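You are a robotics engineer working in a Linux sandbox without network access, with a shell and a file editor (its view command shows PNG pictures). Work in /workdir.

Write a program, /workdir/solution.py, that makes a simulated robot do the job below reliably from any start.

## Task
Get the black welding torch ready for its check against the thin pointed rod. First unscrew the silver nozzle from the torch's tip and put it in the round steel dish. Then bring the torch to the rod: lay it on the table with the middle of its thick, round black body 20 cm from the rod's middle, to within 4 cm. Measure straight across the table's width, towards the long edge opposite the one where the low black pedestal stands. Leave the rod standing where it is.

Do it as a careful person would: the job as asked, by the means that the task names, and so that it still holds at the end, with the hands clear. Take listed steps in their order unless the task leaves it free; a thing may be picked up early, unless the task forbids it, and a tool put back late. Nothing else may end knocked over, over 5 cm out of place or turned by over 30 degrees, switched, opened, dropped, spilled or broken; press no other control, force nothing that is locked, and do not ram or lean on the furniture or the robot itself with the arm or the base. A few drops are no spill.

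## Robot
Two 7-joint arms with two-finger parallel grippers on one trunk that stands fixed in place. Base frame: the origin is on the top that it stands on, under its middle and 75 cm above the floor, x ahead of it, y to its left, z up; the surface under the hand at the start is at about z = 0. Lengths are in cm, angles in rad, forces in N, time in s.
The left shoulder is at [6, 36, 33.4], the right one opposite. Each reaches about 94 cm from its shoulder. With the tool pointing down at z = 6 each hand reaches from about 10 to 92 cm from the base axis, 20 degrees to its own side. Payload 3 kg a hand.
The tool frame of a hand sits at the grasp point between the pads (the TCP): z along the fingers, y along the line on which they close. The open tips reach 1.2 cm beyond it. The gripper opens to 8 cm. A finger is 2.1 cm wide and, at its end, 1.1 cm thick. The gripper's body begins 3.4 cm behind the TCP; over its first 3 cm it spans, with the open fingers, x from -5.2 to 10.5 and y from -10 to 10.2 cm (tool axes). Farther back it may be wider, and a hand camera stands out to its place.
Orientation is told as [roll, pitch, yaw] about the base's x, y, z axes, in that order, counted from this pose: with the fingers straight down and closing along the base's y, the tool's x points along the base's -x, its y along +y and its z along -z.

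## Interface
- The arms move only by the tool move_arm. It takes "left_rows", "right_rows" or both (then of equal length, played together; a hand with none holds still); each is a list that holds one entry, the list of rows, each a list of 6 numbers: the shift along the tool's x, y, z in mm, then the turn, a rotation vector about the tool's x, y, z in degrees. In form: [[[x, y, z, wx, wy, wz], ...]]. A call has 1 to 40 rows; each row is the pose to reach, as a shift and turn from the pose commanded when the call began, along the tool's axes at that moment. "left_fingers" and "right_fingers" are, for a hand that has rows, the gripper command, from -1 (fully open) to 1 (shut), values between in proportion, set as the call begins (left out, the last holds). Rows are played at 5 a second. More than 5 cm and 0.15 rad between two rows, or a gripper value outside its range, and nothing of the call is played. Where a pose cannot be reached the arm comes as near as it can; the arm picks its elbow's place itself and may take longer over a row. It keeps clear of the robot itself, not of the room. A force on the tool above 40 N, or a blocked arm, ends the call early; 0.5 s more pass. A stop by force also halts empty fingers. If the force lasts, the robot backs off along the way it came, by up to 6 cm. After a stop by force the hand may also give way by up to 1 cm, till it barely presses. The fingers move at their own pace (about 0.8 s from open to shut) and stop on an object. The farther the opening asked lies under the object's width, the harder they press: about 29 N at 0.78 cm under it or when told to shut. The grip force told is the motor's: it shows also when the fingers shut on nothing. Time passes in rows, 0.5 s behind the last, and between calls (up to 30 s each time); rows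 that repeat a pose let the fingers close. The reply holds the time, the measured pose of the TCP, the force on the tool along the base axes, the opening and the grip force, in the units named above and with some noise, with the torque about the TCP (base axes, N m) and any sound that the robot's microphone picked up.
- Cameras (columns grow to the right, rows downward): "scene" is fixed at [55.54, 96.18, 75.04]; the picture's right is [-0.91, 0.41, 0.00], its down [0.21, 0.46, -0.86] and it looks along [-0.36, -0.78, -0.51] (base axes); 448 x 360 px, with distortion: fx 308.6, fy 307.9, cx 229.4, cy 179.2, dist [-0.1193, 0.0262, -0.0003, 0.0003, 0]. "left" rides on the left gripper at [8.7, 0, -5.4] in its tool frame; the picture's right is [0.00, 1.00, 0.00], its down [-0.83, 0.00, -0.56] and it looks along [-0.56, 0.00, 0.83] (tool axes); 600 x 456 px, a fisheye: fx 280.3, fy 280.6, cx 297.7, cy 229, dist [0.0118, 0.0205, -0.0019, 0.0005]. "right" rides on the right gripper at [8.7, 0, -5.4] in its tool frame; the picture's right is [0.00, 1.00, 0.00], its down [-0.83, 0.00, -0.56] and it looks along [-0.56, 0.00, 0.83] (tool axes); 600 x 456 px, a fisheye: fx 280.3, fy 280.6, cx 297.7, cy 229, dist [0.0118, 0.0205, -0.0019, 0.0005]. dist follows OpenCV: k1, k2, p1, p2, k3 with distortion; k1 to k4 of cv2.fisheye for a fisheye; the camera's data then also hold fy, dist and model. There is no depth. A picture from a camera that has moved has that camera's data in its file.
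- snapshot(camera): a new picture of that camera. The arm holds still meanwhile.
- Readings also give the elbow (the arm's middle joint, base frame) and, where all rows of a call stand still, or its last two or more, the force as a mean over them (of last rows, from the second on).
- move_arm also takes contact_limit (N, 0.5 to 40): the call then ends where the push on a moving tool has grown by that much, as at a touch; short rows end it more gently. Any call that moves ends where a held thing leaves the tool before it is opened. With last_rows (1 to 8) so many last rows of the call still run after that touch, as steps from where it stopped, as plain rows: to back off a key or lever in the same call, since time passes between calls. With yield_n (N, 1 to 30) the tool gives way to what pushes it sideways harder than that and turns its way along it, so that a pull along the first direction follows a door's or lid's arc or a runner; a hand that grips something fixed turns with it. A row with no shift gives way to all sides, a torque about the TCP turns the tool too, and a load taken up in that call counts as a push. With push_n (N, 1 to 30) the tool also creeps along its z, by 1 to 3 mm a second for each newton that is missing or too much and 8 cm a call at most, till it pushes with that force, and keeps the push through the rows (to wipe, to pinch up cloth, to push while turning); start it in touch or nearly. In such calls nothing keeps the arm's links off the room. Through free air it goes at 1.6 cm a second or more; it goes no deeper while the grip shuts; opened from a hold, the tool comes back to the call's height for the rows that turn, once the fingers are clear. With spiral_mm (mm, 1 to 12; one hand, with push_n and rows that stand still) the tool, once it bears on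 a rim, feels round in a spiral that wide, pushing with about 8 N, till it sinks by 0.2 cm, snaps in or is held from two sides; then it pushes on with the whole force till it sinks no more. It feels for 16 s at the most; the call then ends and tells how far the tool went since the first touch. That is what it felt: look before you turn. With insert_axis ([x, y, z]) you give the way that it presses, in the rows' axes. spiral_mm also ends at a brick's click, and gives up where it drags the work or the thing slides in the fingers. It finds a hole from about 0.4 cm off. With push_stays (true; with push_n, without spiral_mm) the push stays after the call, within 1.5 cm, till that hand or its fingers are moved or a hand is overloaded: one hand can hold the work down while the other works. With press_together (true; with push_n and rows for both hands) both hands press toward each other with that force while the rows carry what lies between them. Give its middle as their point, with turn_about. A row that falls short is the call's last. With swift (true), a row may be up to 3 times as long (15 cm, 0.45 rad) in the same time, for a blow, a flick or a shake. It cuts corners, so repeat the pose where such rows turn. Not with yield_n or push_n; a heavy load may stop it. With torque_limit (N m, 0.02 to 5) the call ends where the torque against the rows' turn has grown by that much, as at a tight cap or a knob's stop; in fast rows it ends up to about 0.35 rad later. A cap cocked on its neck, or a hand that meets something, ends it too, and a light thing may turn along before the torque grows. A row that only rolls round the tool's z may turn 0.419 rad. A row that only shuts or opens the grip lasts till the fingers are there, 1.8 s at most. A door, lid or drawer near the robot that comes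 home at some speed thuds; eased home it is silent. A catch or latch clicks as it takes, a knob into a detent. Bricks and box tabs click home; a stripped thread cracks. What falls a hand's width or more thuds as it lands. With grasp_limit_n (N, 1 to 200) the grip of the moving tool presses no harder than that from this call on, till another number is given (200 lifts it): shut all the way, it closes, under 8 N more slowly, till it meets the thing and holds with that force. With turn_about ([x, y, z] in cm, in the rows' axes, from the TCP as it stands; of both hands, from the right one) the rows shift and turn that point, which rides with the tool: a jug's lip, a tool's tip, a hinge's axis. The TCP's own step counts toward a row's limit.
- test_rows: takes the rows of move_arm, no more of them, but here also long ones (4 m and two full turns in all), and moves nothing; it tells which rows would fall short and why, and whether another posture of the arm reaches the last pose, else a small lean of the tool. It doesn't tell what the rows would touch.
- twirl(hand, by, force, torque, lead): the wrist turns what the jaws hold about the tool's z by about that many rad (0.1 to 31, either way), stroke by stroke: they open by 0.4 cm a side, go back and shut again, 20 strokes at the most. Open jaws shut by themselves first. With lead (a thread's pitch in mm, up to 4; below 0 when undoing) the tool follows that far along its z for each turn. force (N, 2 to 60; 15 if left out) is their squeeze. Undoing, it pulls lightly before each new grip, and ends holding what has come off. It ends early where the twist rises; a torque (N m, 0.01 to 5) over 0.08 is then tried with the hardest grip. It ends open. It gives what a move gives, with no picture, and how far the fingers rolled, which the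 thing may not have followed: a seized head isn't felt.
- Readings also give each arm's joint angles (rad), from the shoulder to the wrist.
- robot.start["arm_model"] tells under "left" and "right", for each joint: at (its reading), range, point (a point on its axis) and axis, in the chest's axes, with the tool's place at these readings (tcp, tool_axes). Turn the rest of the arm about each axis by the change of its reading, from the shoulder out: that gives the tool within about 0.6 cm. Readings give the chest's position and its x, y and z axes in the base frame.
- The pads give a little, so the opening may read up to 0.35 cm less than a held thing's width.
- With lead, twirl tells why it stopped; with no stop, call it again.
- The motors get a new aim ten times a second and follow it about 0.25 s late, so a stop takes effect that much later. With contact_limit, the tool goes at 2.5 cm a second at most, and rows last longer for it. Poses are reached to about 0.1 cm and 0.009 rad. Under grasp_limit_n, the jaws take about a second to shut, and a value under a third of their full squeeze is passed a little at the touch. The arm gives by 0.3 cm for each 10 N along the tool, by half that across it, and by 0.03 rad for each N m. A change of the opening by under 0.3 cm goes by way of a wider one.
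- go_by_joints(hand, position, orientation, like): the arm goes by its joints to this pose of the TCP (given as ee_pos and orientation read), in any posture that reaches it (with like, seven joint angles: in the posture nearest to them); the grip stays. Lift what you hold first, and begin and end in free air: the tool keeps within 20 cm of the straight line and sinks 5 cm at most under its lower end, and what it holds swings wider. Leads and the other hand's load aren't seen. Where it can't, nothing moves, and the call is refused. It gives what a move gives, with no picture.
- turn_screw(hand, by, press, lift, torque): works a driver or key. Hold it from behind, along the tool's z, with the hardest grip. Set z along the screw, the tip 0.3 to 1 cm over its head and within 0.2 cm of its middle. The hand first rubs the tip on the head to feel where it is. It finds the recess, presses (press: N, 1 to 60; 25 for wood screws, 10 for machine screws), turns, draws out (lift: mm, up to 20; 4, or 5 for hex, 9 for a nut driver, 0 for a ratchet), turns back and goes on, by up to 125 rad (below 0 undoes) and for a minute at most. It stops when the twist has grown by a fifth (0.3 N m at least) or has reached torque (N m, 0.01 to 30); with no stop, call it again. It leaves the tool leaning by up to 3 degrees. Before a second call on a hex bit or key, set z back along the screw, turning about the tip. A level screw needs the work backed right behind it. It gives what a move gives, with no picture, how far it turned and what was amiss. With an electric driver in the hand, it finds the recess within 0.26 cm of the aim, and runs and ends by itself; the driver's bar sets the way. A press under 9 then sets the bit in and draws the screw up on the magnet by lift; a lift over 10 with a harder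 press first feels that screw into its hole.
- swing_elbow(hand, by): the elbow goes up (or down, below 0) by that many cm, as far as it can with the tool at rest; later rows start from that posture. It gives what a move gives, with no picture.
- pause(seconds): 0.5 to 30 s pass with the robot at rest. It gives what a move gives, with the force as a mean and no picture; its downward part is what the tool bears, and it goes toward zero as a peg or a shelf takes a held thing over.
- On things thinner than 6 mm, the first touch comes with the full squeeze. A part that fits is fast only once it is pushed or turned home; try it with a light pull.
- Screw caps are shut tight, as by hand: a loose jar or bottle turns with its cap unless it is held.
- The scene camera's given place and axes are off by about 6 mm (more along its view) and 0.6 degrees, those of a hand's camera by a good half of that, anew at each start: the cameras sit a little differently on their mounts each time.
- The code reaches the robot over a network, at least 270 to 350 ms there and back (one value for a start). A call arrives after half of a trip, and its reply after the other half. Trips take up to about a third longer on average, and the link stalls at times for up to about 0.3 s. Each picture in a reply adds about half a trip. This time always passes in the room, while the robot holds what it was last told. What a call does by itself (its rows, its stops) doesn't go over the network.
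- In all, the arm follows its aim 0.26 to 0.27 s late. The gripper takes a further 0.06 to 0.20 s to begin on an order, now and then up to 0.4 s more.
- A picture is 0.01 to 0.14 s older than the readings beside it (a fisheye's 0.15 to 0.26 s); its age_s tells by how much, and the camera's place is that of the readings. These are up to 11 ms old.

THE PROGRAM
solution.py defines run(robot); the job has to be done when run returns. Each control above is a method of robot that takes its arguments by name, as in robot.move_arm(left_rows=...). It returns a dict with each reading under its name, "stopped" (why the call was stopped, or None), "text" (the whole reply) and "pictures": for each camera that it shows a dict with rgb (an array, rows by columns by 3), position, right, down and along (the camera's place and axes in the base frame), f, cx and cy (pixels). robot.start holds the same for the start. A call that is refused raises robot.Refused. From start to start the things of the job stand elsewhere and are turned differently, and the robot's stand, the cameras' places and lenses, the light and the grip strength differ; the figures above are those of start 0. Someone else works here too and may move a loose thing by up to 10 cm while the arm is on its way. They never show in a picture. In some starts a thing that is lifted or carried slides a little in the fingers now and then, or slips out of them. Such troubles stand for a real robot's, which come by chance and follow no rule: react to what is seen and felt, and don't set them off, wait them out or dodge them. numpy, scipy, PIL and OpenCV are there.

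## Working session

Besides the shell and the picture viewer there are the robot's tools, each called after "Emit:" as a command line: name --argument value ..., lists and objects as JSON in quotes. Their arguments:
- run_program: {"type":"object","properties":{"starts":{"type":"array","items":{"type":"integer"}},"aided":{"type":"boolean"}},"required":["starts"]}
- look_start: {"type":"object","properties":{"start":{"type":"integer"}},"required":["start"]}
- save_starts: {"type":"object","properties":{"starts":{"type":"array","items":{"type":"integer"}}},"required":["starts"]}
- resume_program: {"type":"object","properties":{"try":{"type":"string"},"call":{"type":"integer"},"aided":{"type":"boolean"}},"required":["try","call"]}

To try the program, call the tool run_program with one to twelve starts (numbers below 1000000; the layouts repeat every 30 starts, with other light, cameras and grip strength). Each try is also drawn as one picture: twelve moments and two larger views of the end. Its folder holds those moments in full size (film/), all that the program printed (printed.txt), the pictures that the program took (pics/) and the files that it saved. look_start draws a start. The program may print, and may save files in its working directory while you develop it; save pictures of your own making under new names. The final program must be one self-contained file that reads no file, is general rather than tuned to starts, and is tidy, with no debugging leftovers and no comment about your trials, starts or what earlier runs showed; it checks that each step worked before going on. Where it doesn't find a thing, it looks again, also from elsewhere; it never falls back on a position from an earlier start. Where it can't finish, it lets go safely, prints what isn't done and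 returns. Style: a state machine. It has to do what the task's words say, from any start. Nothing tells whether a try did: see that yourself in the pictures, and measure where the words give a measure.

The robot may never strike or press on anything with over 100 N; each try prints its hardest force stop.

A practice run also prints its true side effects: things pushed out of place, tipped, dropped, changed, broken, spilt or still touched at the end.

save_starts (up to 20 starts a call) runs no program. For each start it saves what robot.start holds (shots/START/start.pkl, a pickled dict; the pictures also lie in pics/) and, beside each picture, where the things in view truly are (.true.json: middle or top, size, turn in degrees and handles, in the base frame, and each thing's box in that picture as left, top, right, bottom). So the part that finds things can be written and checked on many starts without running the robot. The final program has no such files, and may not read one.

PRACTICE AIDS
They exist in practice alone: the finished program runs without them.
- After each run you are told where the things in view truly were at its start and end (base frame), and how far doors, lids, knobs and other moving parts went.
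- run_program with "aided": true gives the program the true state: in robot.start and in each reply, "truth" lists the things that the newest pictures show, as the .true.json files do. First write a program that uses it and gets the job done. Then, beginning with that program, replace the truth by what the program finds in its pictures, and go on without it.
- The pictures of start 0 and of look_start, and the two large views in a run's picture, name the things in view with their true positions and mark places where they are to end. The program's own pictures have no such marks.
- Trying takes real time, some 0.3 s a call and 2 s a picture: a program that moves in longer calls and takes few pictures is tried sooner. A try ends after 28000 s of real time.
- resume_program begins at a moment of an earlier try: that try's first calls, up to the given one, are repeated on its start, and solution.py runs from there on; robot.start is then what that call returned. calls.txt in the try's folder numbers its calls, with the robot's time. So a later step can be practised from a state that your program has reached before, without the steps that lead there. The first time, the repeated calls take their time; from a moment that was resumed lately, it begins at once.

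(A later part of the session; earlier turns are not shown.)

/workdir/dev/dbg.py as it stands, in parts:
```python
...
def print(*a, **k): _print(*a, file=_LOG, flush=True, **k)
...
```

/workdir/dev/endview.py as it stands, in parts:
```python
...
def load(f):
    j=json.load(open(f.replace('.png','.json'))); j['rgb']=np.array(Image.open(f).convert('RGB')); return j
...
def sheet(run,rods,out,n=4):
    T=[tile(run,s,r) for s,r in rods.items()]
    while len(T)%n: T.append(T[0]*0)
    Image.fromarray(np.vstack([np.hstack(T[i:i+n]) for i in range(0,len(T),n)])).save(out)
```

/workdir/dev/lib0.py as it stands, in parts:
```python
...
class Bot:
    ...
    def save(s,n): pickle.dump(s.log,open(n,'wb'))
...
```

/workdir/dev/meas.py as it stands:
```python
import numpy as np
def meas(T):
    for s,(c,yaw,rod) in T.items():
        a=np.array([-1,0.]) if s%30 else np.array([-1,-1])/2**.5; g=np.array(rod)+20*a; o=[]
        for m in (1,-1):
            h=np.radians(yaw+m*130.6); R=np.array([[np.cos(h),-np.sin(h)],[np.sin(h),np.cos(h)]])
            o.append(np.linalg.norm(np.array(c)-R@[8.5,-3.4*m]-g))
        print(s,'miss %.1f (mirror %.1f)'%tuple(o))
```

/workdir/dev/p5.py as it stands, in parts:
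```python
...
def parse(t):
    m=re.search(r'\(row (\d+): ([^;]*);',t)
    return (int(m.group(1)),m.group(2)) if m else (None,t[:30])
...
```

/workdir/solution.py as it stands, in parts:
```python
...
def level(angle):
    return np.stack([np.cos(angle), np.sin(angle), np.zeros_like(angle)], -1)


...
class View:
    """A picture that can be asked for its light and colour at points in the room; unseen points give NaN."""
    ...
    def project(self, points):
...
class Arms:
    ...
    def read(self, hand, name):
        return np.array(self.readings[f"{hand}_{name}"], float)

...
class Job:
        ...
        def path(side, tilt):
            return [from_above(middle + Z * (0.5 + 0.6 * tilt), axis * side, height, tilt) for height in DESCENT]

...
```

View /workdir/v/x.png

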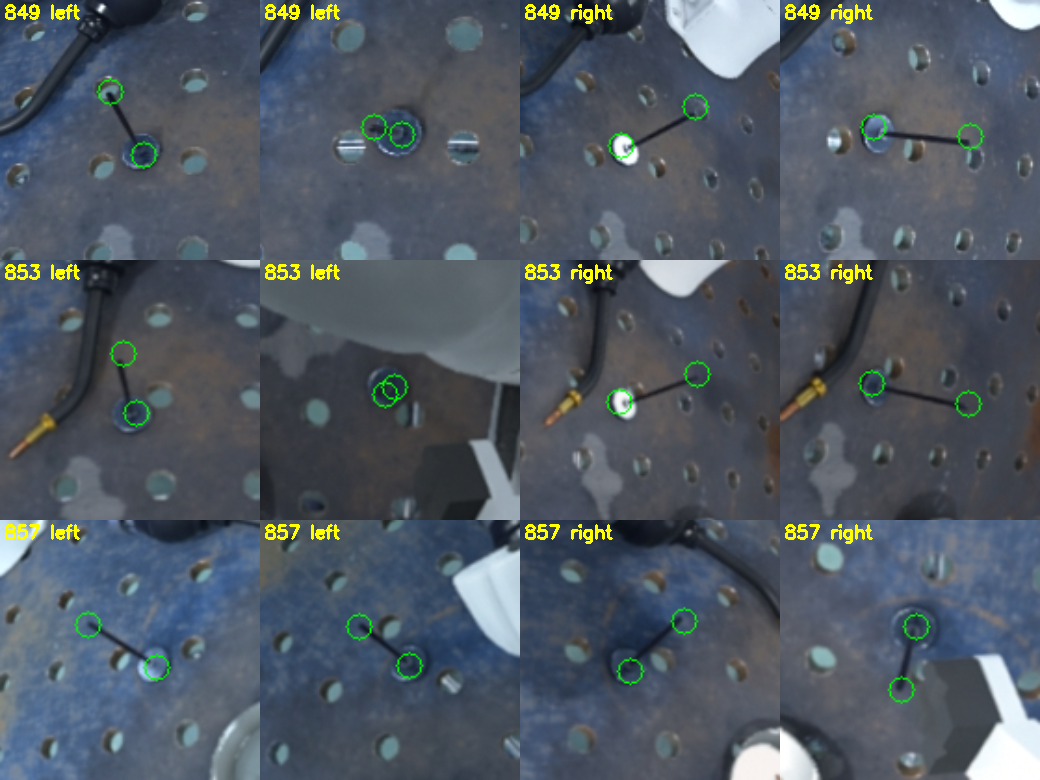

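Emit:
run_program --starts '[858,859,860,861,862,863,864,865,866,867,868,869]'

```text
start 858: the program ran to its end; ended at 334 s after 145 calls; force stops 0; side effects: none; picture: runs/119_start858/film.png
truly, at the start (base frame, cm): welding torch middle [51.9, -26.4, 3.9], turned -19.0 degrees; gas nozzle middle [47.4, -10.9, 1.1], turned -19.0 degrees; steel parts dish middle [38.3, 34.1, 2.1], turned -21.0 degrees; welding table top top [30.0, 10.0, 0.0], turned -90.0 degrees; thin pointed rod middle [30.0, -3.4, 6.9], turned -78.0 degrees; contact tip middle [37.4, 31.8, 1.7], turned 69.0 degrees
truly, at the end (base frame, cm): welding torch middle [18.0, 2.9, 3.8], turned -60.0 degrees; gas nozzle middle [41.1, 33.5, 2.4], turned -20.0 degrees; steel parts dish middle [38.3, 34.1, 2.1], turned -21.0 degrees; welding table top top [30.0, 10.0, 0.0], turned -90.0 degrees; thin pointed rod middle [30.0, -3.4, 6.9], turned -78.0 degrees; contact tip middle [39.3, 36.5, 1.7], turned 84.0 degrees; contact tip middle [38.6, 34.9, 1.7], turned 79.0 degrees; contact tip middle [38.0, 33.3, 1.7], turned 74.0 degrees; contact tip middle [37.4, 31.8, 1.7], turned 69.0 degrees

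start 859: the program ran to its end; ended at 337 s after 151 calls; force stops 0; side effects: none; picture: runs/119_start859/film.png
truly, at the start (base frame, cm): welding torch middle [51.9, -26.4, 3.9], turned -19.0 degrees; gas nozzle middle [47.4, -10.9, 1.1], turned -19.0 degrees; steel parts dish middle [56.7, 11.9, 2.1], turned 100.0 degrees; welding table top top [30.0, 10.0, 0.0], turned -90.0 degrees; contact tip middle [55.8, 11.7, 1.7], turned -160.0 degrees; contact tip middle [57.5, 12.0, 1.7], turned -165.0 degrees; contact tip middle [54.1, 11.5, 1.7], turned -155.0 degrees; contact tip middle [59.2, 12.3, 1.7], turned -170.0 degrees; thin pointed rod middle [41.8, 6.0, 6.9], turned -78.0 degrees
truly, at the end (base frame, cm): welding torch middle [26.7, 13.8, 3.8], turned -53.0 degrees; gas nozzle middle [56.3, 14.3, 2.4], turned -80.0 degrees; steel parts dish middle [56.7, 11.9, 2.1], turned 100.0 degrees; welding table top top [30.0, 10.0, 0.0], turned -90.0 degrees; thin pointed rod middle [41.8, 6.0, 6.9], turned -78.0 degrees; contact tip middle [54.1, 11.5, 1.7], turned -155.0 degrees; contact tip middle [55.8, 11.7, 1.7], turned -160.0 degrees; contact tip middle [57.5, 12.0, 1.7], turned -165.0 degrees; contact tip middle [59.2, 12.3, 1.7], turned -170.0 degrees

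start 860: the program ran to its end; ended at 445 s after 196 calls; force stops 0; side effects: none; picture: runs/119_start860/film.png
truly, at the start (base frame, cm): welding torch middle [51.9, -26.4, 3.9], turned -19.0 degrees; gas nozzle middle [47.4, -10.9, 1.1], turned -19.0 degrees; steel parts dish middle [44.3, 37.2, 2.1], turned 39.0 degrees; welding table top top [30.0, 10.0, 0.0], turned -90.0 degrees; thin pointed rod middle [39.1, 2.9, 6.9], turned -78.0 degrees; contact tip middle [45.9, 35.3, 1.7], turned 129.0 degrees; contact tip middle [44.8, 36.6, 1.7], turned 134.0 degrees; contact tip middle [43.7, 37.9, 1.7], turned 139.0 degrees; contact tip middle [42.7, 39.2, 1.7], turned 144.0 degrees
truly, at the end (base frame, cm): welding torch middle [24.8, 10.7, 3.8], turned -58.0 degrees; gas nozzle middle [46.5, 39.3, 2.4], turned -140.0 degrees; steel parts dish middle [44.3, 37.2, 2.1], turned 39.0 degrees; welding table top top [30.0, 10.0, 0.0], turned -90.0 degrees; thin pointed rod middle [39.1, 2.9, 6.9], turned -78.0 degrees; contact tip middle [42.7, 39.2, 1.7], turned 144.0 degrees; contact tip middle [43.7, 37.9, 1.7], turned 139.0 degrees; contact tip middle [45.9, 35.3, 1.7], turned 129.0 degrees; contact tip middle [44.8, 36.6, 1.7], turned 134.0 degrees
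Trouble: the torch has slipped out of the hand

start 861: the program ran to its end; ended at 332 s after 142 calls; force stops 0; side effects: none; picture: runs/119_start861/film.png
truly, at the start (base frame, cm): welding torch middle [51.9, -26.4, 3.9], turned -19.0 degrees; gas nozzle middle [47.4, -10.9, 1.1], turned -19.0 degrees; steel parts dish middle [59.5, 38.5, 2.1], turned 75.0 degrees; welding table top top [30.0, 10.0, 0.0], turned -90.0 degrees; thin pointed rod middle [39.1, 3.7, 6.9], turned -78.0 degrees
truly, at the end (base frame, cm): welding torch middle [26.0, 10.3, 3.8], turned -66.0 degrees; gas nozzle middle [59.2, 35.2, 2.4], turned -105.0 degrees; steel parts dish middle [59.5, 38.5, 2.1], turned 75.0 degrees; welding table top top [30.0, 10.0, 0.0], turned -90.0 degrees; thin pointed rod middle [39.1, 3.7, 6.9], turned -78.0 degrees; contact tip middle [60.3, 38.3, 1.7], turned 170.0 degrees; contact tip middle [61.9, 37.8, 1.7], turned 165.0 degrees

start 862: the program ran to its end; ended at 550 s after 239 calls; force stops 0; side effects: none; picture: runs/119_start862/film.png
truly, at the start (base frame, cm): welding torch middle [46.9, -21.4, 3.9], turned -19.0 degrees; gas nozzle middle [42.4, -5.9, 1.1], turned -19.0 degrees; steel parts dish middle [43.8, 23.9, 2.1], turned 155.0 degrees; welding table top top [25.0, 15.0, 0.0], turned -90.0 degrees; contact tip middle [44.1, 24.6, 1.7], turned -110.0 degrees; contact tip middle [44.9, 26.2, 1.7], turned -115.0 degrees; contact tip middle [43.4, 23.1, 1.7], turned -105.0 degrees; contact tip middle [42.7, 21.5, 1.7], turned -100.0 degrees
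truly, at the end (base frame, cm): welding torch middle [11.7, 12.3, 5.4], turned -118.0 degrees; gas nozzle middle [46.6, 22.9, 2.4], turned -26.0 degrees; steel parts dish middle [43.8, 23.9, 2.1], turned 155.0 degrees; welding table top top [25.0, 15.0, 0.0], turned -90.0 degrees; contact tip middle [44.9, 26.2, 1.7], turned -115.0 degrees; contact tip middle [44.1, 24.6, 1.7], turned -110.0 degrees; contact tip middle [43.4, 23.1, 1.7], turned -105.0 degrees; contact tip middle [42.7, 21.5, 1.7], turned -100.0 degrees
Trouble: the right arm was stopped: stopped in row 6 (right hand): the held thing left the tool; the commanded pose is now the measured one
Trouble: there is no free way for the torch

start 863: the program ran to its end; ended at 376 s after 173 calls; force stops 0; side effects: none; picture: runs/119_start863/film.png
truly, at the start (base frame, cm): welding torch middle [51.9, -21.4, 3.9], turned -19.0 degrees; gas nozzle middle [47.4, -5.9, 1.1], turned -19.0 degrees; steel parts dish middle [52.6, 44.2, 2.1], turned 24.0 degrees; welding table top top [30.0, 15.0, 0.0], turned -90.0 degrees; thin pointed rod middle [41.8, 9.3, 6.9], turned -78.0 degrees; contact tip middle [53.6, 41.9, 1.7], turned 114.0 degrees; contact tip middle [52.9, 43.5, 1.7], turned 119.0 degrees; contact tip middle [52.2, 45.0, 1.7], turned 124.0 degrees; contact tip middle [51.6, 46.6, 1.7], turned 129.0 degrees
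truly, at the end (base frame, cm): welding torch middle [23.6, 0.0, 3.8], turned 174.0 degrees; gas nozzle middle [55.5, 44.5, 2.4], turned 2.0 degrees; steel parts dish middle [52.6, 44.2, 2.1], turned 24.0 degrees; welding table top top [30.0, 15.0, 0.0], turned -90.0 degrees; thin pointed rod middle [41.8, 9.3, 6.9], turned -78.0 degrees; contact tip middle [52.8, 41.9, 1.7], turned 121.0 degrees; contact tip middle [52.9, 43.5, 1.7], turned 119.0 degrees; contact tip middle [52.2, 45.0, 1.7], turned 124.0 degrees; contact tip middle [51.6, 46.6, 1.7], turned 129.0 degrees

start 864: the program ran to its end; ended at 391 s after 166 calls; force stops 0; side effects: none; picture: runs/119_start864/film.png
truly, at the start (base frame, cm): welding torch middle [51.9, -21.4, 3.9], turned -19.0 degrees; gas nozzle middle [47.4, -5.9, 1.1], turned -19.0 degrees; steel parts dish middle [41.7, 41.3, 2.1], turned 141.0 degrees; welding table top top [30.0, 15.0, 0.0], turned -90.0 degrees; thin pointed rod middle [44.2, 11.0, 6.9], turned -78.0 degrees; contact tip middle [43.2, 43.2, 1.7], turned -129.0 degrees; contact tip middle [42.2, 41.9, 1.7], turned -124.0 degrees; contact tip middle [41.1, 40.6, 1.7], turned -119.0 degrees; contact tip middle [40.1, 39.3, 1.7], turned -114.0 degrees
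truly, at the end (base frame, cm): welding torch middle [32.1, 16.5, 5.4], turned -87.0 degrees; gas nozzle middle [43.8, 38.9, 2.4], turned -40.0 degrees; steel parts dish middle [41.7, 41.3, 2.1], turned 141.0 degrees; welding table top top [30.0, 15.0, 0.0], turned -90.0 degrees; thin pointed rod middle [44.2, 11.0, 6.9], turned -78.0 degrees; contact tip middle [40.1, 39.2, 1.7], turned -114.0 degrees; contact tip middle [41.2, 40.6, 1.7], turned -119.0 degrees; contact tip middle [42.3, 41.9, 1.7], turned -124.0 degrees; contact tip middle [43.3, 43.2, 1.7], turned -129.0 degrees
Trouble: the right arm was stopped: stopped in row 36 (right hand): the held thing left the tool; the commanded pose is now the measured one

start 865: the program ran to its end; ended at 321 s after 148 calls; force stops 0; side effects: none; picture: runs/119_start865/film.png
truly, at the start (base frame, cm): welding torch middle [51.9, -26.4, 3.9], turned -19.0 degrees; gas nozzle middle [47.4, -10.9, 1.1], turned -19.0 degrees; steel parts dish middle [56.0, 44.9, 2.1], turned 119.0 degrees; welding table top top [30.0, 10.0, 0.0], turned -90.0 degrees; thin pointed rod middle [47.7, 5.0, 6.9], turned -78.0 degrees; contact tip middle [53.7, 43.6, 1.7], turned -136.0 degrees; contact tip middle [55.2, 44.4, 1.7], turned -141.0 degrees; contact tip middle [56.7, 45.3, 1.7], turned -146.0 degrees; contact tip middle [58.2, 46.1, 1.7], turned -151.0 degrees
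truly, at the end (base frame, cm): welding torch middle [31.7, 13.8, 3.8], turned -44.0 degrees; gas nozzle middle [57.4, 42.3, 2.4], turned -65.0 degrees; steel parts dish middle [56.0, 44.9, 2.1], turned 119.0 degrees; welding table top top [30.0, 10.0, 0.0], turned -90.0 degrees; thin pointed rod middle [47.7, 5.0, 6.9], turned -78.0 degrees

start 866: the program ran to its end; ended at 325 s after 142 calls; force stops 0; side effects: none; picture: runs/119_start866/film.png
truly, at the start (base frame, cm): welding torch middle [51.9, -26.4, 3.9], turned -19.0 degrees; gas nozzle middle [47.4, -10.9, 1.1], turned -19.0 degrees; steel parts dish middle [49.2, 33.1, 2.1], turned 77.0 degrees; welding table top top [30.0, 10.0, 0.0], turned -90.0 degrees; contact tip middle [51.6, 32.5, 1.7], turned 167.0 degrees; contact tip middle [50.0, 32.9, 1.7], turned 172.0 degrees; contact tip middle [48.3, 33.3, 1.7], turned 177.0 degrees; contact tip middle [46.7, 33.7, 1.7], turned -178.0 degrees; thin pointed rod middle [28.8, 6.1, 6.9], turned -78.0 degrees
truly, at the end (base frame, cm): welding torch middle [12.9, -2.3, 5.5], turned 171.0 degrees; gas nozzle middle [49.4, 30.2, 2.4], turned -108.0 degrees; steel parts dish middle [49.2, 33.1, 2.1], turned 77.0 degrees; welding table top top [30.0, 10.0, 0.0], turned -90.0 degrees; thin pointed rod middle [28.8, 6.1, 6.9], turned -78.0 degrees; contact tip middle [46.7, 33.7, 1.7], turned -178.0 degrees; contact tip middle [48.3, 33.3, 1.7], turned 177.0 degrees; contact tip middle [50.0, 32.9, 1.7], turned 172.0 degrees; contact tip middle [51.6, 32.5, 1.7], turned 167.0 degrees

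start 867: the program ran to its end; ended at 346 s after 156 calls; force stops 0; side effects: none; picture: runs/119_start867/film.png
truly, at the start (base frame, cm): welding torch middle [51.9, -31.4, 3.9], turned -19.0 degrees; gas nozzle middle [47.4, -15.9, 1.1], turned -19.0 degrees; steel parts dish middle [42.5, 14.2, 2.1], turned 13.0 degrees; welding table top top [30.0, 5.0, 0.0], turned -90.0 degrees; contact tip middle [43.1, 11.8, 1.7], turned 103.0 degrees; contact tip middle [42.7, 13.4, 1.7], turned 108.0 degrees; contact tip middle [42.3, 15.1, 1.7], turned 113.0 degrees; thin pointed rod middle [35.4, -7.8, 6.9], turned -78.0 degrees; contact tip middle [41.9, 16.7, 1.7], turned 118.0 degrees
truly, at the end (base frame, cm): welding torch middle [21.3, 0.8, 4.6], turned -57.0 degrees; gas nozzle middle [45.1, 14.6, 2.4], turned 15.0 degrees; steel parts dish middle [42.5, 14.2, 2.1], turned 13.0 degrees; welding table top top [30.0, 5.0, 0.0], turned -90.0 degrees; thin pointed rod middle [35.4, -7.8, 6.9], turned -78.0 degrees; contact tip middle [43.1, 11.8, 1.7], turned 103.0 degrees; contact tip middle [42.7, 13.4, 1.7], turned 108.0 degrees; contact tip middle [42.3, 15.1, 1.7], turned 113.0 degrees; contact tip middle [41.9, 16.7, 1.7], turned 118.0 degrees

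start 868: the program ran to its end; ended at 318 s after 143 calls; force stops 0; side effects: none; picture: runs/119_start868/film.png
truly, at the start (base frame, cm): welding torch middle [51.9, -21.4, 3.9], turned -19.0 degrees; gas nozzle middle [47.4, -5.9, 1.1], turned -19.0 degrees; steel parts dish middle [59.0, 38.2, 2.1], turned -2.0 degrees; welding table top top [30.0, 15.0, 0.0], turned -90.0 degrees; contact tip middle [58.9, 35.7, 1.7], turned 88.0 degrees; contact tip middle [59.0, 37.4, 1.7], turned 93.0 degrees; thin pointed rod middle [29.8, 11.4, 6.9], turned -78.0 degrees; contact tip middle [59.0, 39.1, 1.7], turned 98.0 degrees; contact tip middle [59.1, 40.8, 1.7], turned 103.0 degrees
truly, at the end (base frame, cm): welding torch middle [16.1, 5.2, 3.8], turned -149.0 degrees; gas nozzle middle [61.8, 38.3, 2.4], turned -5.0 degrees; steel parts dish middle [59.0, 38.2, 2.1], turned -2.0 degrees; welding table top top [30.0, 15.0, 0.0], turned -90.0 degrees; thin pointed rod middle [29.8, 11.4, 6.9], turned -78.0 degrees; contact tip middle [59.0, 37.4, 1.7], turned 93.0 degrees; contact tip middle [59.0, 39.1, 1.7], turned 98.0 degrees; contact tip middle [58.9, 35.7, 1.7], turned 88.0 degrees

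start 869: the program ran to its end; ended at 323 s after 139 calls; force stops 0; side effects: none; picture: runs/119_start869/film.png
truly, at the start (base frame, cm): welding torch middle [46.9, -21.4, 3.9], turned -19.0 degrees; gas nozzle middle [42.4, -5.9, 1.1], turned -19.0 degrees; steel parts dish middle [40.5, 42.1, 2.1], turned -137.0 degrees; welding table top top [25.0, 15.0, 0.0], turned -90.0 degrees
truly, at the end (base frame, cm): welding torch middle [11.3, 5.8, 3.8], turned -148.0 degrees; gas nozzle middle [42.9, 44.3, 2.4], turned 45.0 degrees; steel parts dish middle [40.5, 42.1, 2.1], turned -136.0 degrees; welding table top top [25.0, 15.0, 0.0], turned -90.0 degrees; thin pointed rod middle [24.9, 12.1, 6.9], turned -78.0 degrees; contact tip middle [42.4, 40.2, 1.7], turned -31.0 degrees; contact tip middle [41.2, 41.4, 1.7], turned -36.0 degrees; contact tip middle [40.0, 42.7, 1.7], turned -41.0 degrees; contact tip middle [38.8, 43.9, 1.7], turned -46.0 degrees
```

```bash
cd /workdir && cmp solution.py bak/final_116.py && python3 - <<'EOF'
exec(open('dev/meas.py').read()); exec(open('dev/endview.py').read())
T={858:((18,2.9),-60,(30,-3.4)),859:((26.7,13.8),-53,(41.8,6)),860:((24.8,10.7),-58,(39.1,2.9)),861:((26,10.3),-66,(39.1,3.7)),862:((11.7,12.3),-118,(22.6,10.4)),863:((23.6,0),174,(41.8,9.3)),864:((32.1,16.5),-87,(44.2,11)),865:((31.7,13.8),-44,(47.7,5)),866:((12.9,-2.3),171,(28.8,6.1)),867:((21.3,.8),-57,(35.4,-7.8)),868:((16.1,5.2),-149,(29.8,11.4)),869:((11.3,5.8),-148,(24.9,12.1))}
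meas(T); sheet('119',{s:v[2] for s,v in T.items()},'v/e119.png')
EOF
cat runs/119_start8{60,62,64}/printed.txt | cut -c1-120
```

```text
858 miss 2.1 (mirror 18.8)
859 miss 0.3 (mirror 17.3)
860 miss 0.7 (mirror 17.6)
861 miss 0.4 (mirror 17.7)
862 miss 3.4 (mirror 16.1)
863 miss 0.4 (mirror 17.7)
864 miss 2.2 (mirror 17.0)
865 miss 0.5 (mirror 17.8)
866 miss 2.6 (mirror 16.5)
867 miss 1.4 (mirror 18.3)
868 miss 0.8 (mirror 17.2)
869 miss 0.9 (mirror 17.4)
Trouble: the torch has slipped out of the hand
Trouble: the right arm was stopped: stopped in row 6 (right hand): the held thing left the tool; the commanded pose is n
Trouble: there is no free way for the torch
Trouble: the right arm was stopped: stopped in row 36 (right hand): the held thing left the tool; the commanded pose is 
```

View /workdir/v/e119.png

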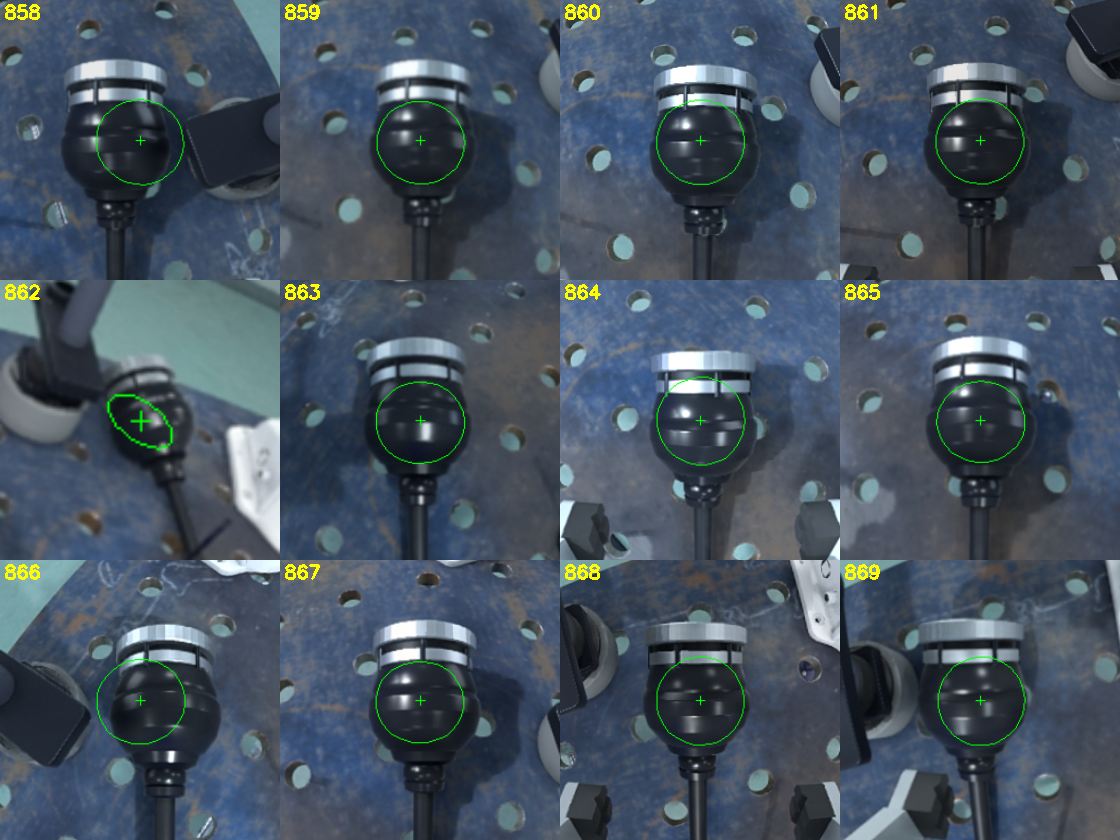

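View /workdir/runs/119_start862/film.png

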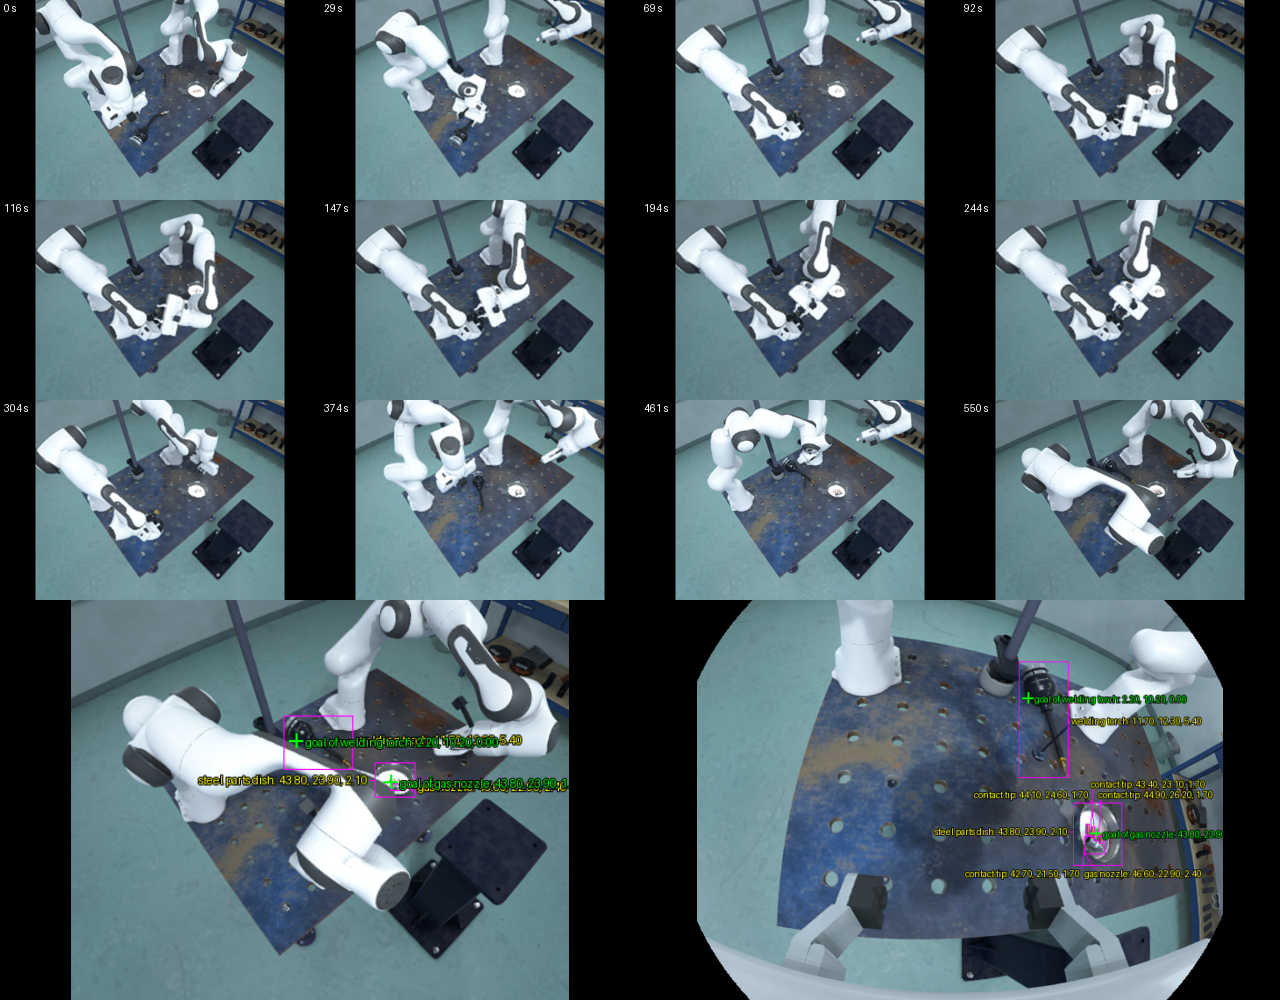

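```bash
cd /workdir && cmp solution.py bak/final_116.py && echo same && wc -l solution.py && python3 -c "import ast;ast.parse(open('solution.py').read());print('parses')" && grep -nE "open\(|truth|pickle|imwrite|\.save\(|np\.load|TODO|DEBUG" solution.py | head; ls runs/119_start862; cat runs/119_start862/printed.txt | tail -30
```

```text
same
1447 solution.py
parses
calls.txt
film
film.png
pics
printed.txt
solution.py
Trouble: the right arm was stopped: stopped in row 6 (right hand): the held thing left the tool; the commanded pose is now the measured one
Trouble: there is no free way for the torch
```

```bash
cd /workdir && ls; ls runs/119_start862/film runs/119_start862/pics | tail -60; sed -n 1,40p solution.py
```

```text
bak
build.py
dev
dump.py
log.txt
mont.py
pics
runs
shots
solution.py
src
start0
v
188_left.json
188_left.png
190_left.json
190_left.png
191_scene.json
191_scene.png
203_left.json
203_left.png
205_right.json
205_right.png
208_left.json
208_left.png
210_right.json
210_right.png
211_scene.json
211_scene.png
213_left.json
213_left.png
215_right.json
215_right.png
217_left.json
217_left.png
219_right.json
219_right.png
220_scene.json
220_scene.png
224_right.json
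224_right.png
226_right.json
226_right.png
244_right.json
244_right.png
245_left.json
245_left.png
246_scene.json
246_scene.png
249_right.json
249_right.png
251_right.json
251_right.png
262_left.json
262_left.png
264_right.json
264_right.png
266_left.json
266_left.png
268_right.json
268_right.png
269_scene.json
269_scene.png
271_left.json
271_left.png
273_right.json
273_right.png
275_left.json
275_left.png
277_right.json
277_right.png
278_scene.json
278_scene.png
"""Unscrew the welding torch's nozzle, put it in the dish and lay the torch down by the rod.

The right hand takes the torch by the nut at the root of its neck and stands it on its flange. The left hand
unscrews the nozzle and lays it in the dish. The right hand then lays the torch down at its distance from the rod.
After any trouble both hands are freed, everything is looked at anew, and the job goes on from what is seen.

Lengths are in cm, angles in rad, forces in N, all in the base frame unless said otherwise.
A pose is a pair (position, rotation matrix).
"""
import re
from contextlib import suppress

import cv2
import numpy as np
from scipy.spatial.transform import Rotation

X, Y, Z = np.eye(3)
FLAT = np.array([1.0, 1.0, 0.0])
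HANDS = ("left", "right")
OTHER = {"left": "right", "right": "left"}
TOOL_DOWN = np.diag([-1.0, 1.0, -1.0])

# The things of the job. The torch's frame sits in the nut at the root of its neck,
# with z along the neck (away from the body) and x towards the side that the neck bends to.
TABLE_HALF_WIDTH, TABLE_HALF_LENGTH = 38.0, 58.0
ROD_HEIGHT, GOAL_DISTANCE, GOAL_TOLERANCE = 13.7, 20.0, 4.0
DISH_RADIUS, DISH_RIM, DISH_FLOOR_RADIUS, DISH_FLOOR = 7.4, 4.2, 6.3, 1.4
NUT_WIDTH, NECK_WIDTH, NOZZLE_WIDTH, NOZZLE_LENGTH = 3.63, 1.8, 1.9, 5.2
BODY_MIDDLE, BODY_RADIUS = np.array([0.0, 0.0, -6.4]), 4.9
FLANGE_DEPTH = 13.05
BEND = np.array([0.0, 0.0, 12.5])
NOZZLE_AXIS = np.array([np.sin(0.71), 0.0, np.cos(0.71)])
NOZZLE_MIDDLE = BEND + 7.6 * NOZZLE_AXIS
LYING_TILT, LYING_ROLL, ROLLED_OVER = 1.76, 1.42, (1.95, 2.5)


class Trouble(Exception):
    """A step did not work."""
```

```bash
cd /workdir && ls runs/119_start862/film; tail -12 runs/119_start862/calls.txt | cut -c1-200; ls dev | head -60; python3 - <<'E'
from PIL import Image
import glob
fs=['runs/119_start862/pics/'+n for n in ['271_left.png','273_right.png','275_left.png','277_right.png','278_scene.png','268_right.png']]
W=Image.new('RGB',(1800,912))
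for i,f in enumerate(fs):
    im=Image.open(f).convert('RGB'); W.paste(im,((i%3)*600,(i//3)*456))
W.save('v/last862.png')
E
```

```text
00_0s.png
01_29s.png
02_69s.png
03_92s.png
04_116s.png
05_147s.png
06_194s.png
07_244s.png
08_304s.png
09_374s.png
10_461s.png
11_550s.png
228 533.3 s go_by_joints
229 533.7 s snapshot
230 534.2 s snapshot
231 540.7 s go_by_joints
232 541.0 s snapshot
233 543.2 s go_by_joints
234 543.6 s snapshot
235 546.2 s go_by_joints
236 546.5 s snapshot
237 549.0 s go_by_joints
238 549.4 s snapshot
239 549.9 s snapshot
dbg.py
e1.py
e10.py
e11.py
e12.py
e13.py
e14.py
e15.py
e16.py
e17.py
e18.py
e19.py
e2.py
e20.py
e21.py
e22.py
e23.py
e24.py
e25.py
e26.py
e27.py
e28.py
e29.py
e3.py
e30.py
e31.py
e32.py
e4.py
e5.py
e6.py
e7.py
e8.py
e9.py
early.py
ends.py
endview.py
ev.py
f1.py
f2.py
f3.py
f4.py
f5.py
foot.py
foot2.py
g1.py
g2.py
h1.py
k1.py
k2.py
k3.py
kin.py
lay.py
lg.py
lib0.py
m1.py
m2.py
meas.py
mklay.py
modes.py
n1.py
```

View /workdir/v/last862.png

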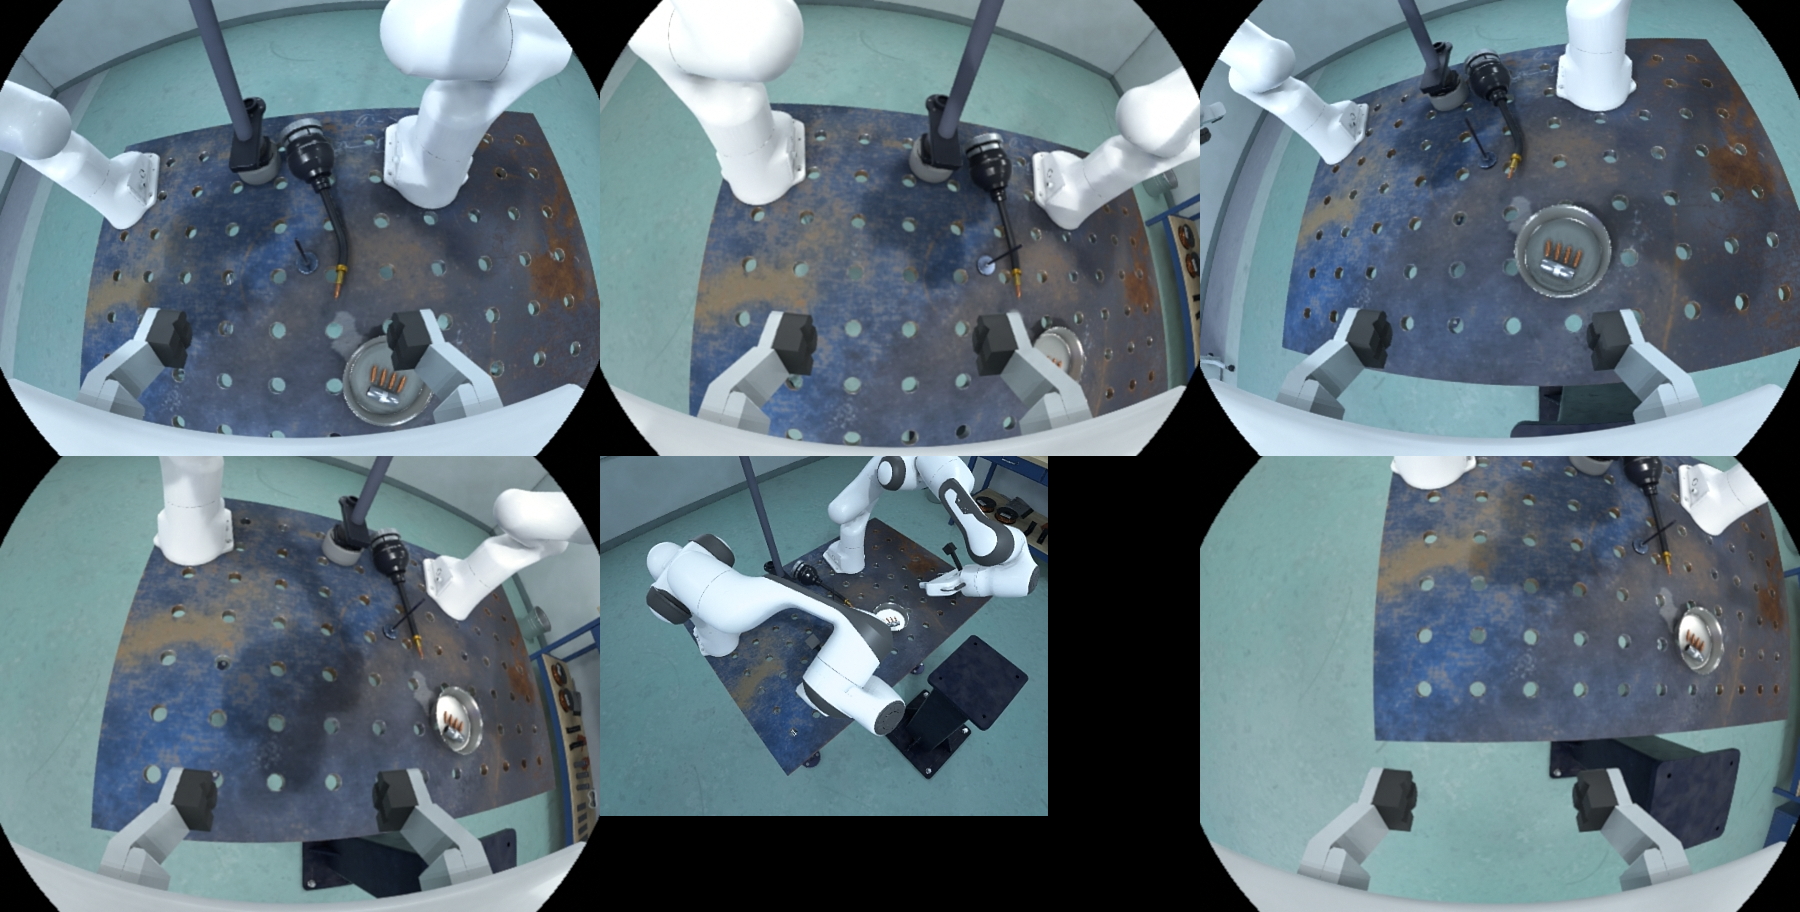

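```bash
cd /workdir && cat runs/119_start862/pics/271_left.json; echo; grep -nE "^class |^def |^    def " solution.py | sed -n 1,40p; cat dev/endview.py | head -60
```

```text
{"position": [36.1, 16.05, 50.03], "right": [0.0009, 0.9877, -0.156], "down": [0.9295, -0.0583, -0.364], "along": [-0.3687, -0.1447, -0.9183], "f": 280.3, "cx": 297.7, "cy": 229.0, "fy": 280.6, "dist": [0.0118, 0.0205, -0.0019, 0.0005], "model": "fisheye", "age_s": 0.199}
37:class Trouble(Exception):
41:class NoWay(Trouble):
47:def unit(v):
52:def turn(vector):
56:def turn_between(a, b):
61:def axes(z, x):
68:def level(angle):
72:def compose(a, b):
76:def inverse(pose):
80:def shifted(pose, shift):
84:def steps(poses, length, angle):
94:def torch_at(stance):
105:def stance_of(x=0.0, y=0.0, z=0.0, heading=0.0, tilt=0.0, roll=0.0, lean=0.0):
109:def resting_tilt(roll):
114:def lying(x, y, heading, roll):
119:def standing(x, y, heading, roll):
124:def leaned(stance, lean):
129:def is_standing(stance):
133:def at_rest(stance):
139:def climb(score, start, step):
171:def put(pose, shape):
177:def gaps(spheres, capsules):
187:def as_capsules(spheres):
191:class Chain:
194:    def __init__(self, model, chest):
200:    def forward(self, q):
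210:    def solve(self, pose, q, rounds=30):
226:    def shape(self, q):
233:    def room(self, q, capsules):
240:class View:
243:    def __init__(self, picture, hidden=()):
262:    def project(self, points):
276:    def at(self, layer, points):
279:    def sample(self, image, points):
286:def soft(contrast, full):
291:def grid(centre, half, step):
297:def peaks(score, points, count, apart):
307:class Table:
310:    def __init__(self, middle, across):
313:    def inside(self, points):
import sys, glob, json, numpy as np, cv2
sys.path.insert(0,'/workdir')
from PIL import Image
import importlib.util
spec=importlib.util.spec_from_file_location('S','/workdir/bak/final_107.py'); S=importlib.util.module_from_spec(spec); spec.loader.exec_module(S)
def load(f):
    j=json.load(open(f.replace('.png','.json'))); j['rgb']=np.array(Image.open(f).convert('RGB')); return j
def tile(run,s,rod):
    f=sorted(glob.glob(f'/workdir/runs/{run}_start{s}/pics/*_right.png'))[-1]
    p=load(f); v=S.View(p)
    a=np.array([-1,0,0.]) if s%30 else np.array([-1,-1,0])/2**.5
    g=np.array([*rod,4.9])+20*a
    img=p['rgb'].copy()
    c=v.project(g+4*S.level(np.linspace(0,6.283,40))).astype(np.int32)
    cv2.polylines(img,[c],True,(0,255,0),1); u=v.project(g).astype(int); cv2.drawMarker(img,tuple(map(int,u)),(0,255,0),cv2.MARKER_CROSS,8)
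    w=int(np.clip(np.ptp(c,axis=0).max()*1.6,60,150))
    pad=np.pad(img,((200,200),(200,200),(0,0)))
    t=cv2.resize(pad[u[1]+200-w:u[1]+200+w,u[0]+200-w:u[0]+200+w],(280,280)); cv2.putText(t,str(s),(4,18),0,0.6,(255,255,0),2)
    return t
def sheet(run,rods,out,n=4):
    T=[tile(run,s,r) for s,r in rods.items()]
    while len(T)%n: T.append(T[0]*0)
    Image.fromarray(np.vstack([np.hstack(T[i:i+n]) for i in range(0,len(T),n)])).save(out)
```

```bash
cd /workdir && python3 - <<'E'
import sys,json,numpy as np,cv2
sys.path.insert(0,'/workdir')
from PIL import Image
import solution as S
T=[]
for n in ['271_left','273_right','275_left','277_right']:
    f=f'runs/119_start862/pics/{n}.png'
    j=json.load(open(f.replace('.png','.json'))); j['rgb']=np.array(Image.open(f).convert('RGB'))
    v=S.View(j); g=np.array([2.6,10.4,4.9])
    u=v.project(g).astype(int); w=50;k=5
    pad=np.pad(j['rgb'],((200,200),(200,200),(0,0)))
    t=cv2.resize(pad[u[1]+200-w:u[1]+200+w,u[0]+200-w:u[0]+200+w],None,fx=k,fy=k,interpolation=cv2.INTER_CUBIC)
    t=(255*(t/255.)**0.7).astype(np.uint8)
    P=lambda p:((v.project(p)-u+w+0.5)*k).astype(np.int32)
    cv2.polylines(t,[P(g+4*S.level(np.linspace(0,6.283,40)))],True,(0,255,0),1)
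    cv2.drawMarker(t,tuple(map(int,P(g))),(0,255,0),cv2.MARKER_CROSS,12)
    print(n,u)
    T.append(t)
Image.fromarray(np.vstack([np.hstack(T[:2]),np.hstack(T[2:])])).save('v/zoom862.png')
E
```

```text
271_left [304 156]
273_right [385 167]
275_left [284  79]
277_right [386 100]
```

View /workdir/v/zoom862.png

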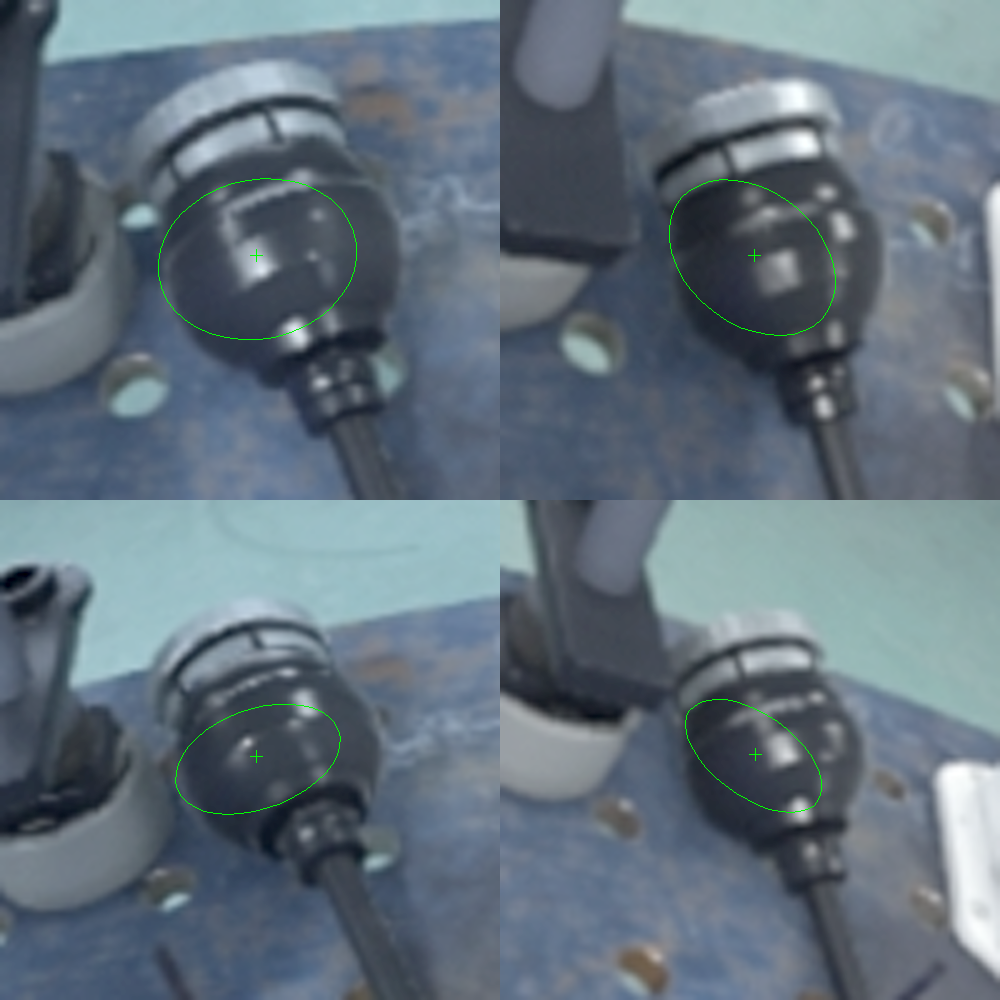

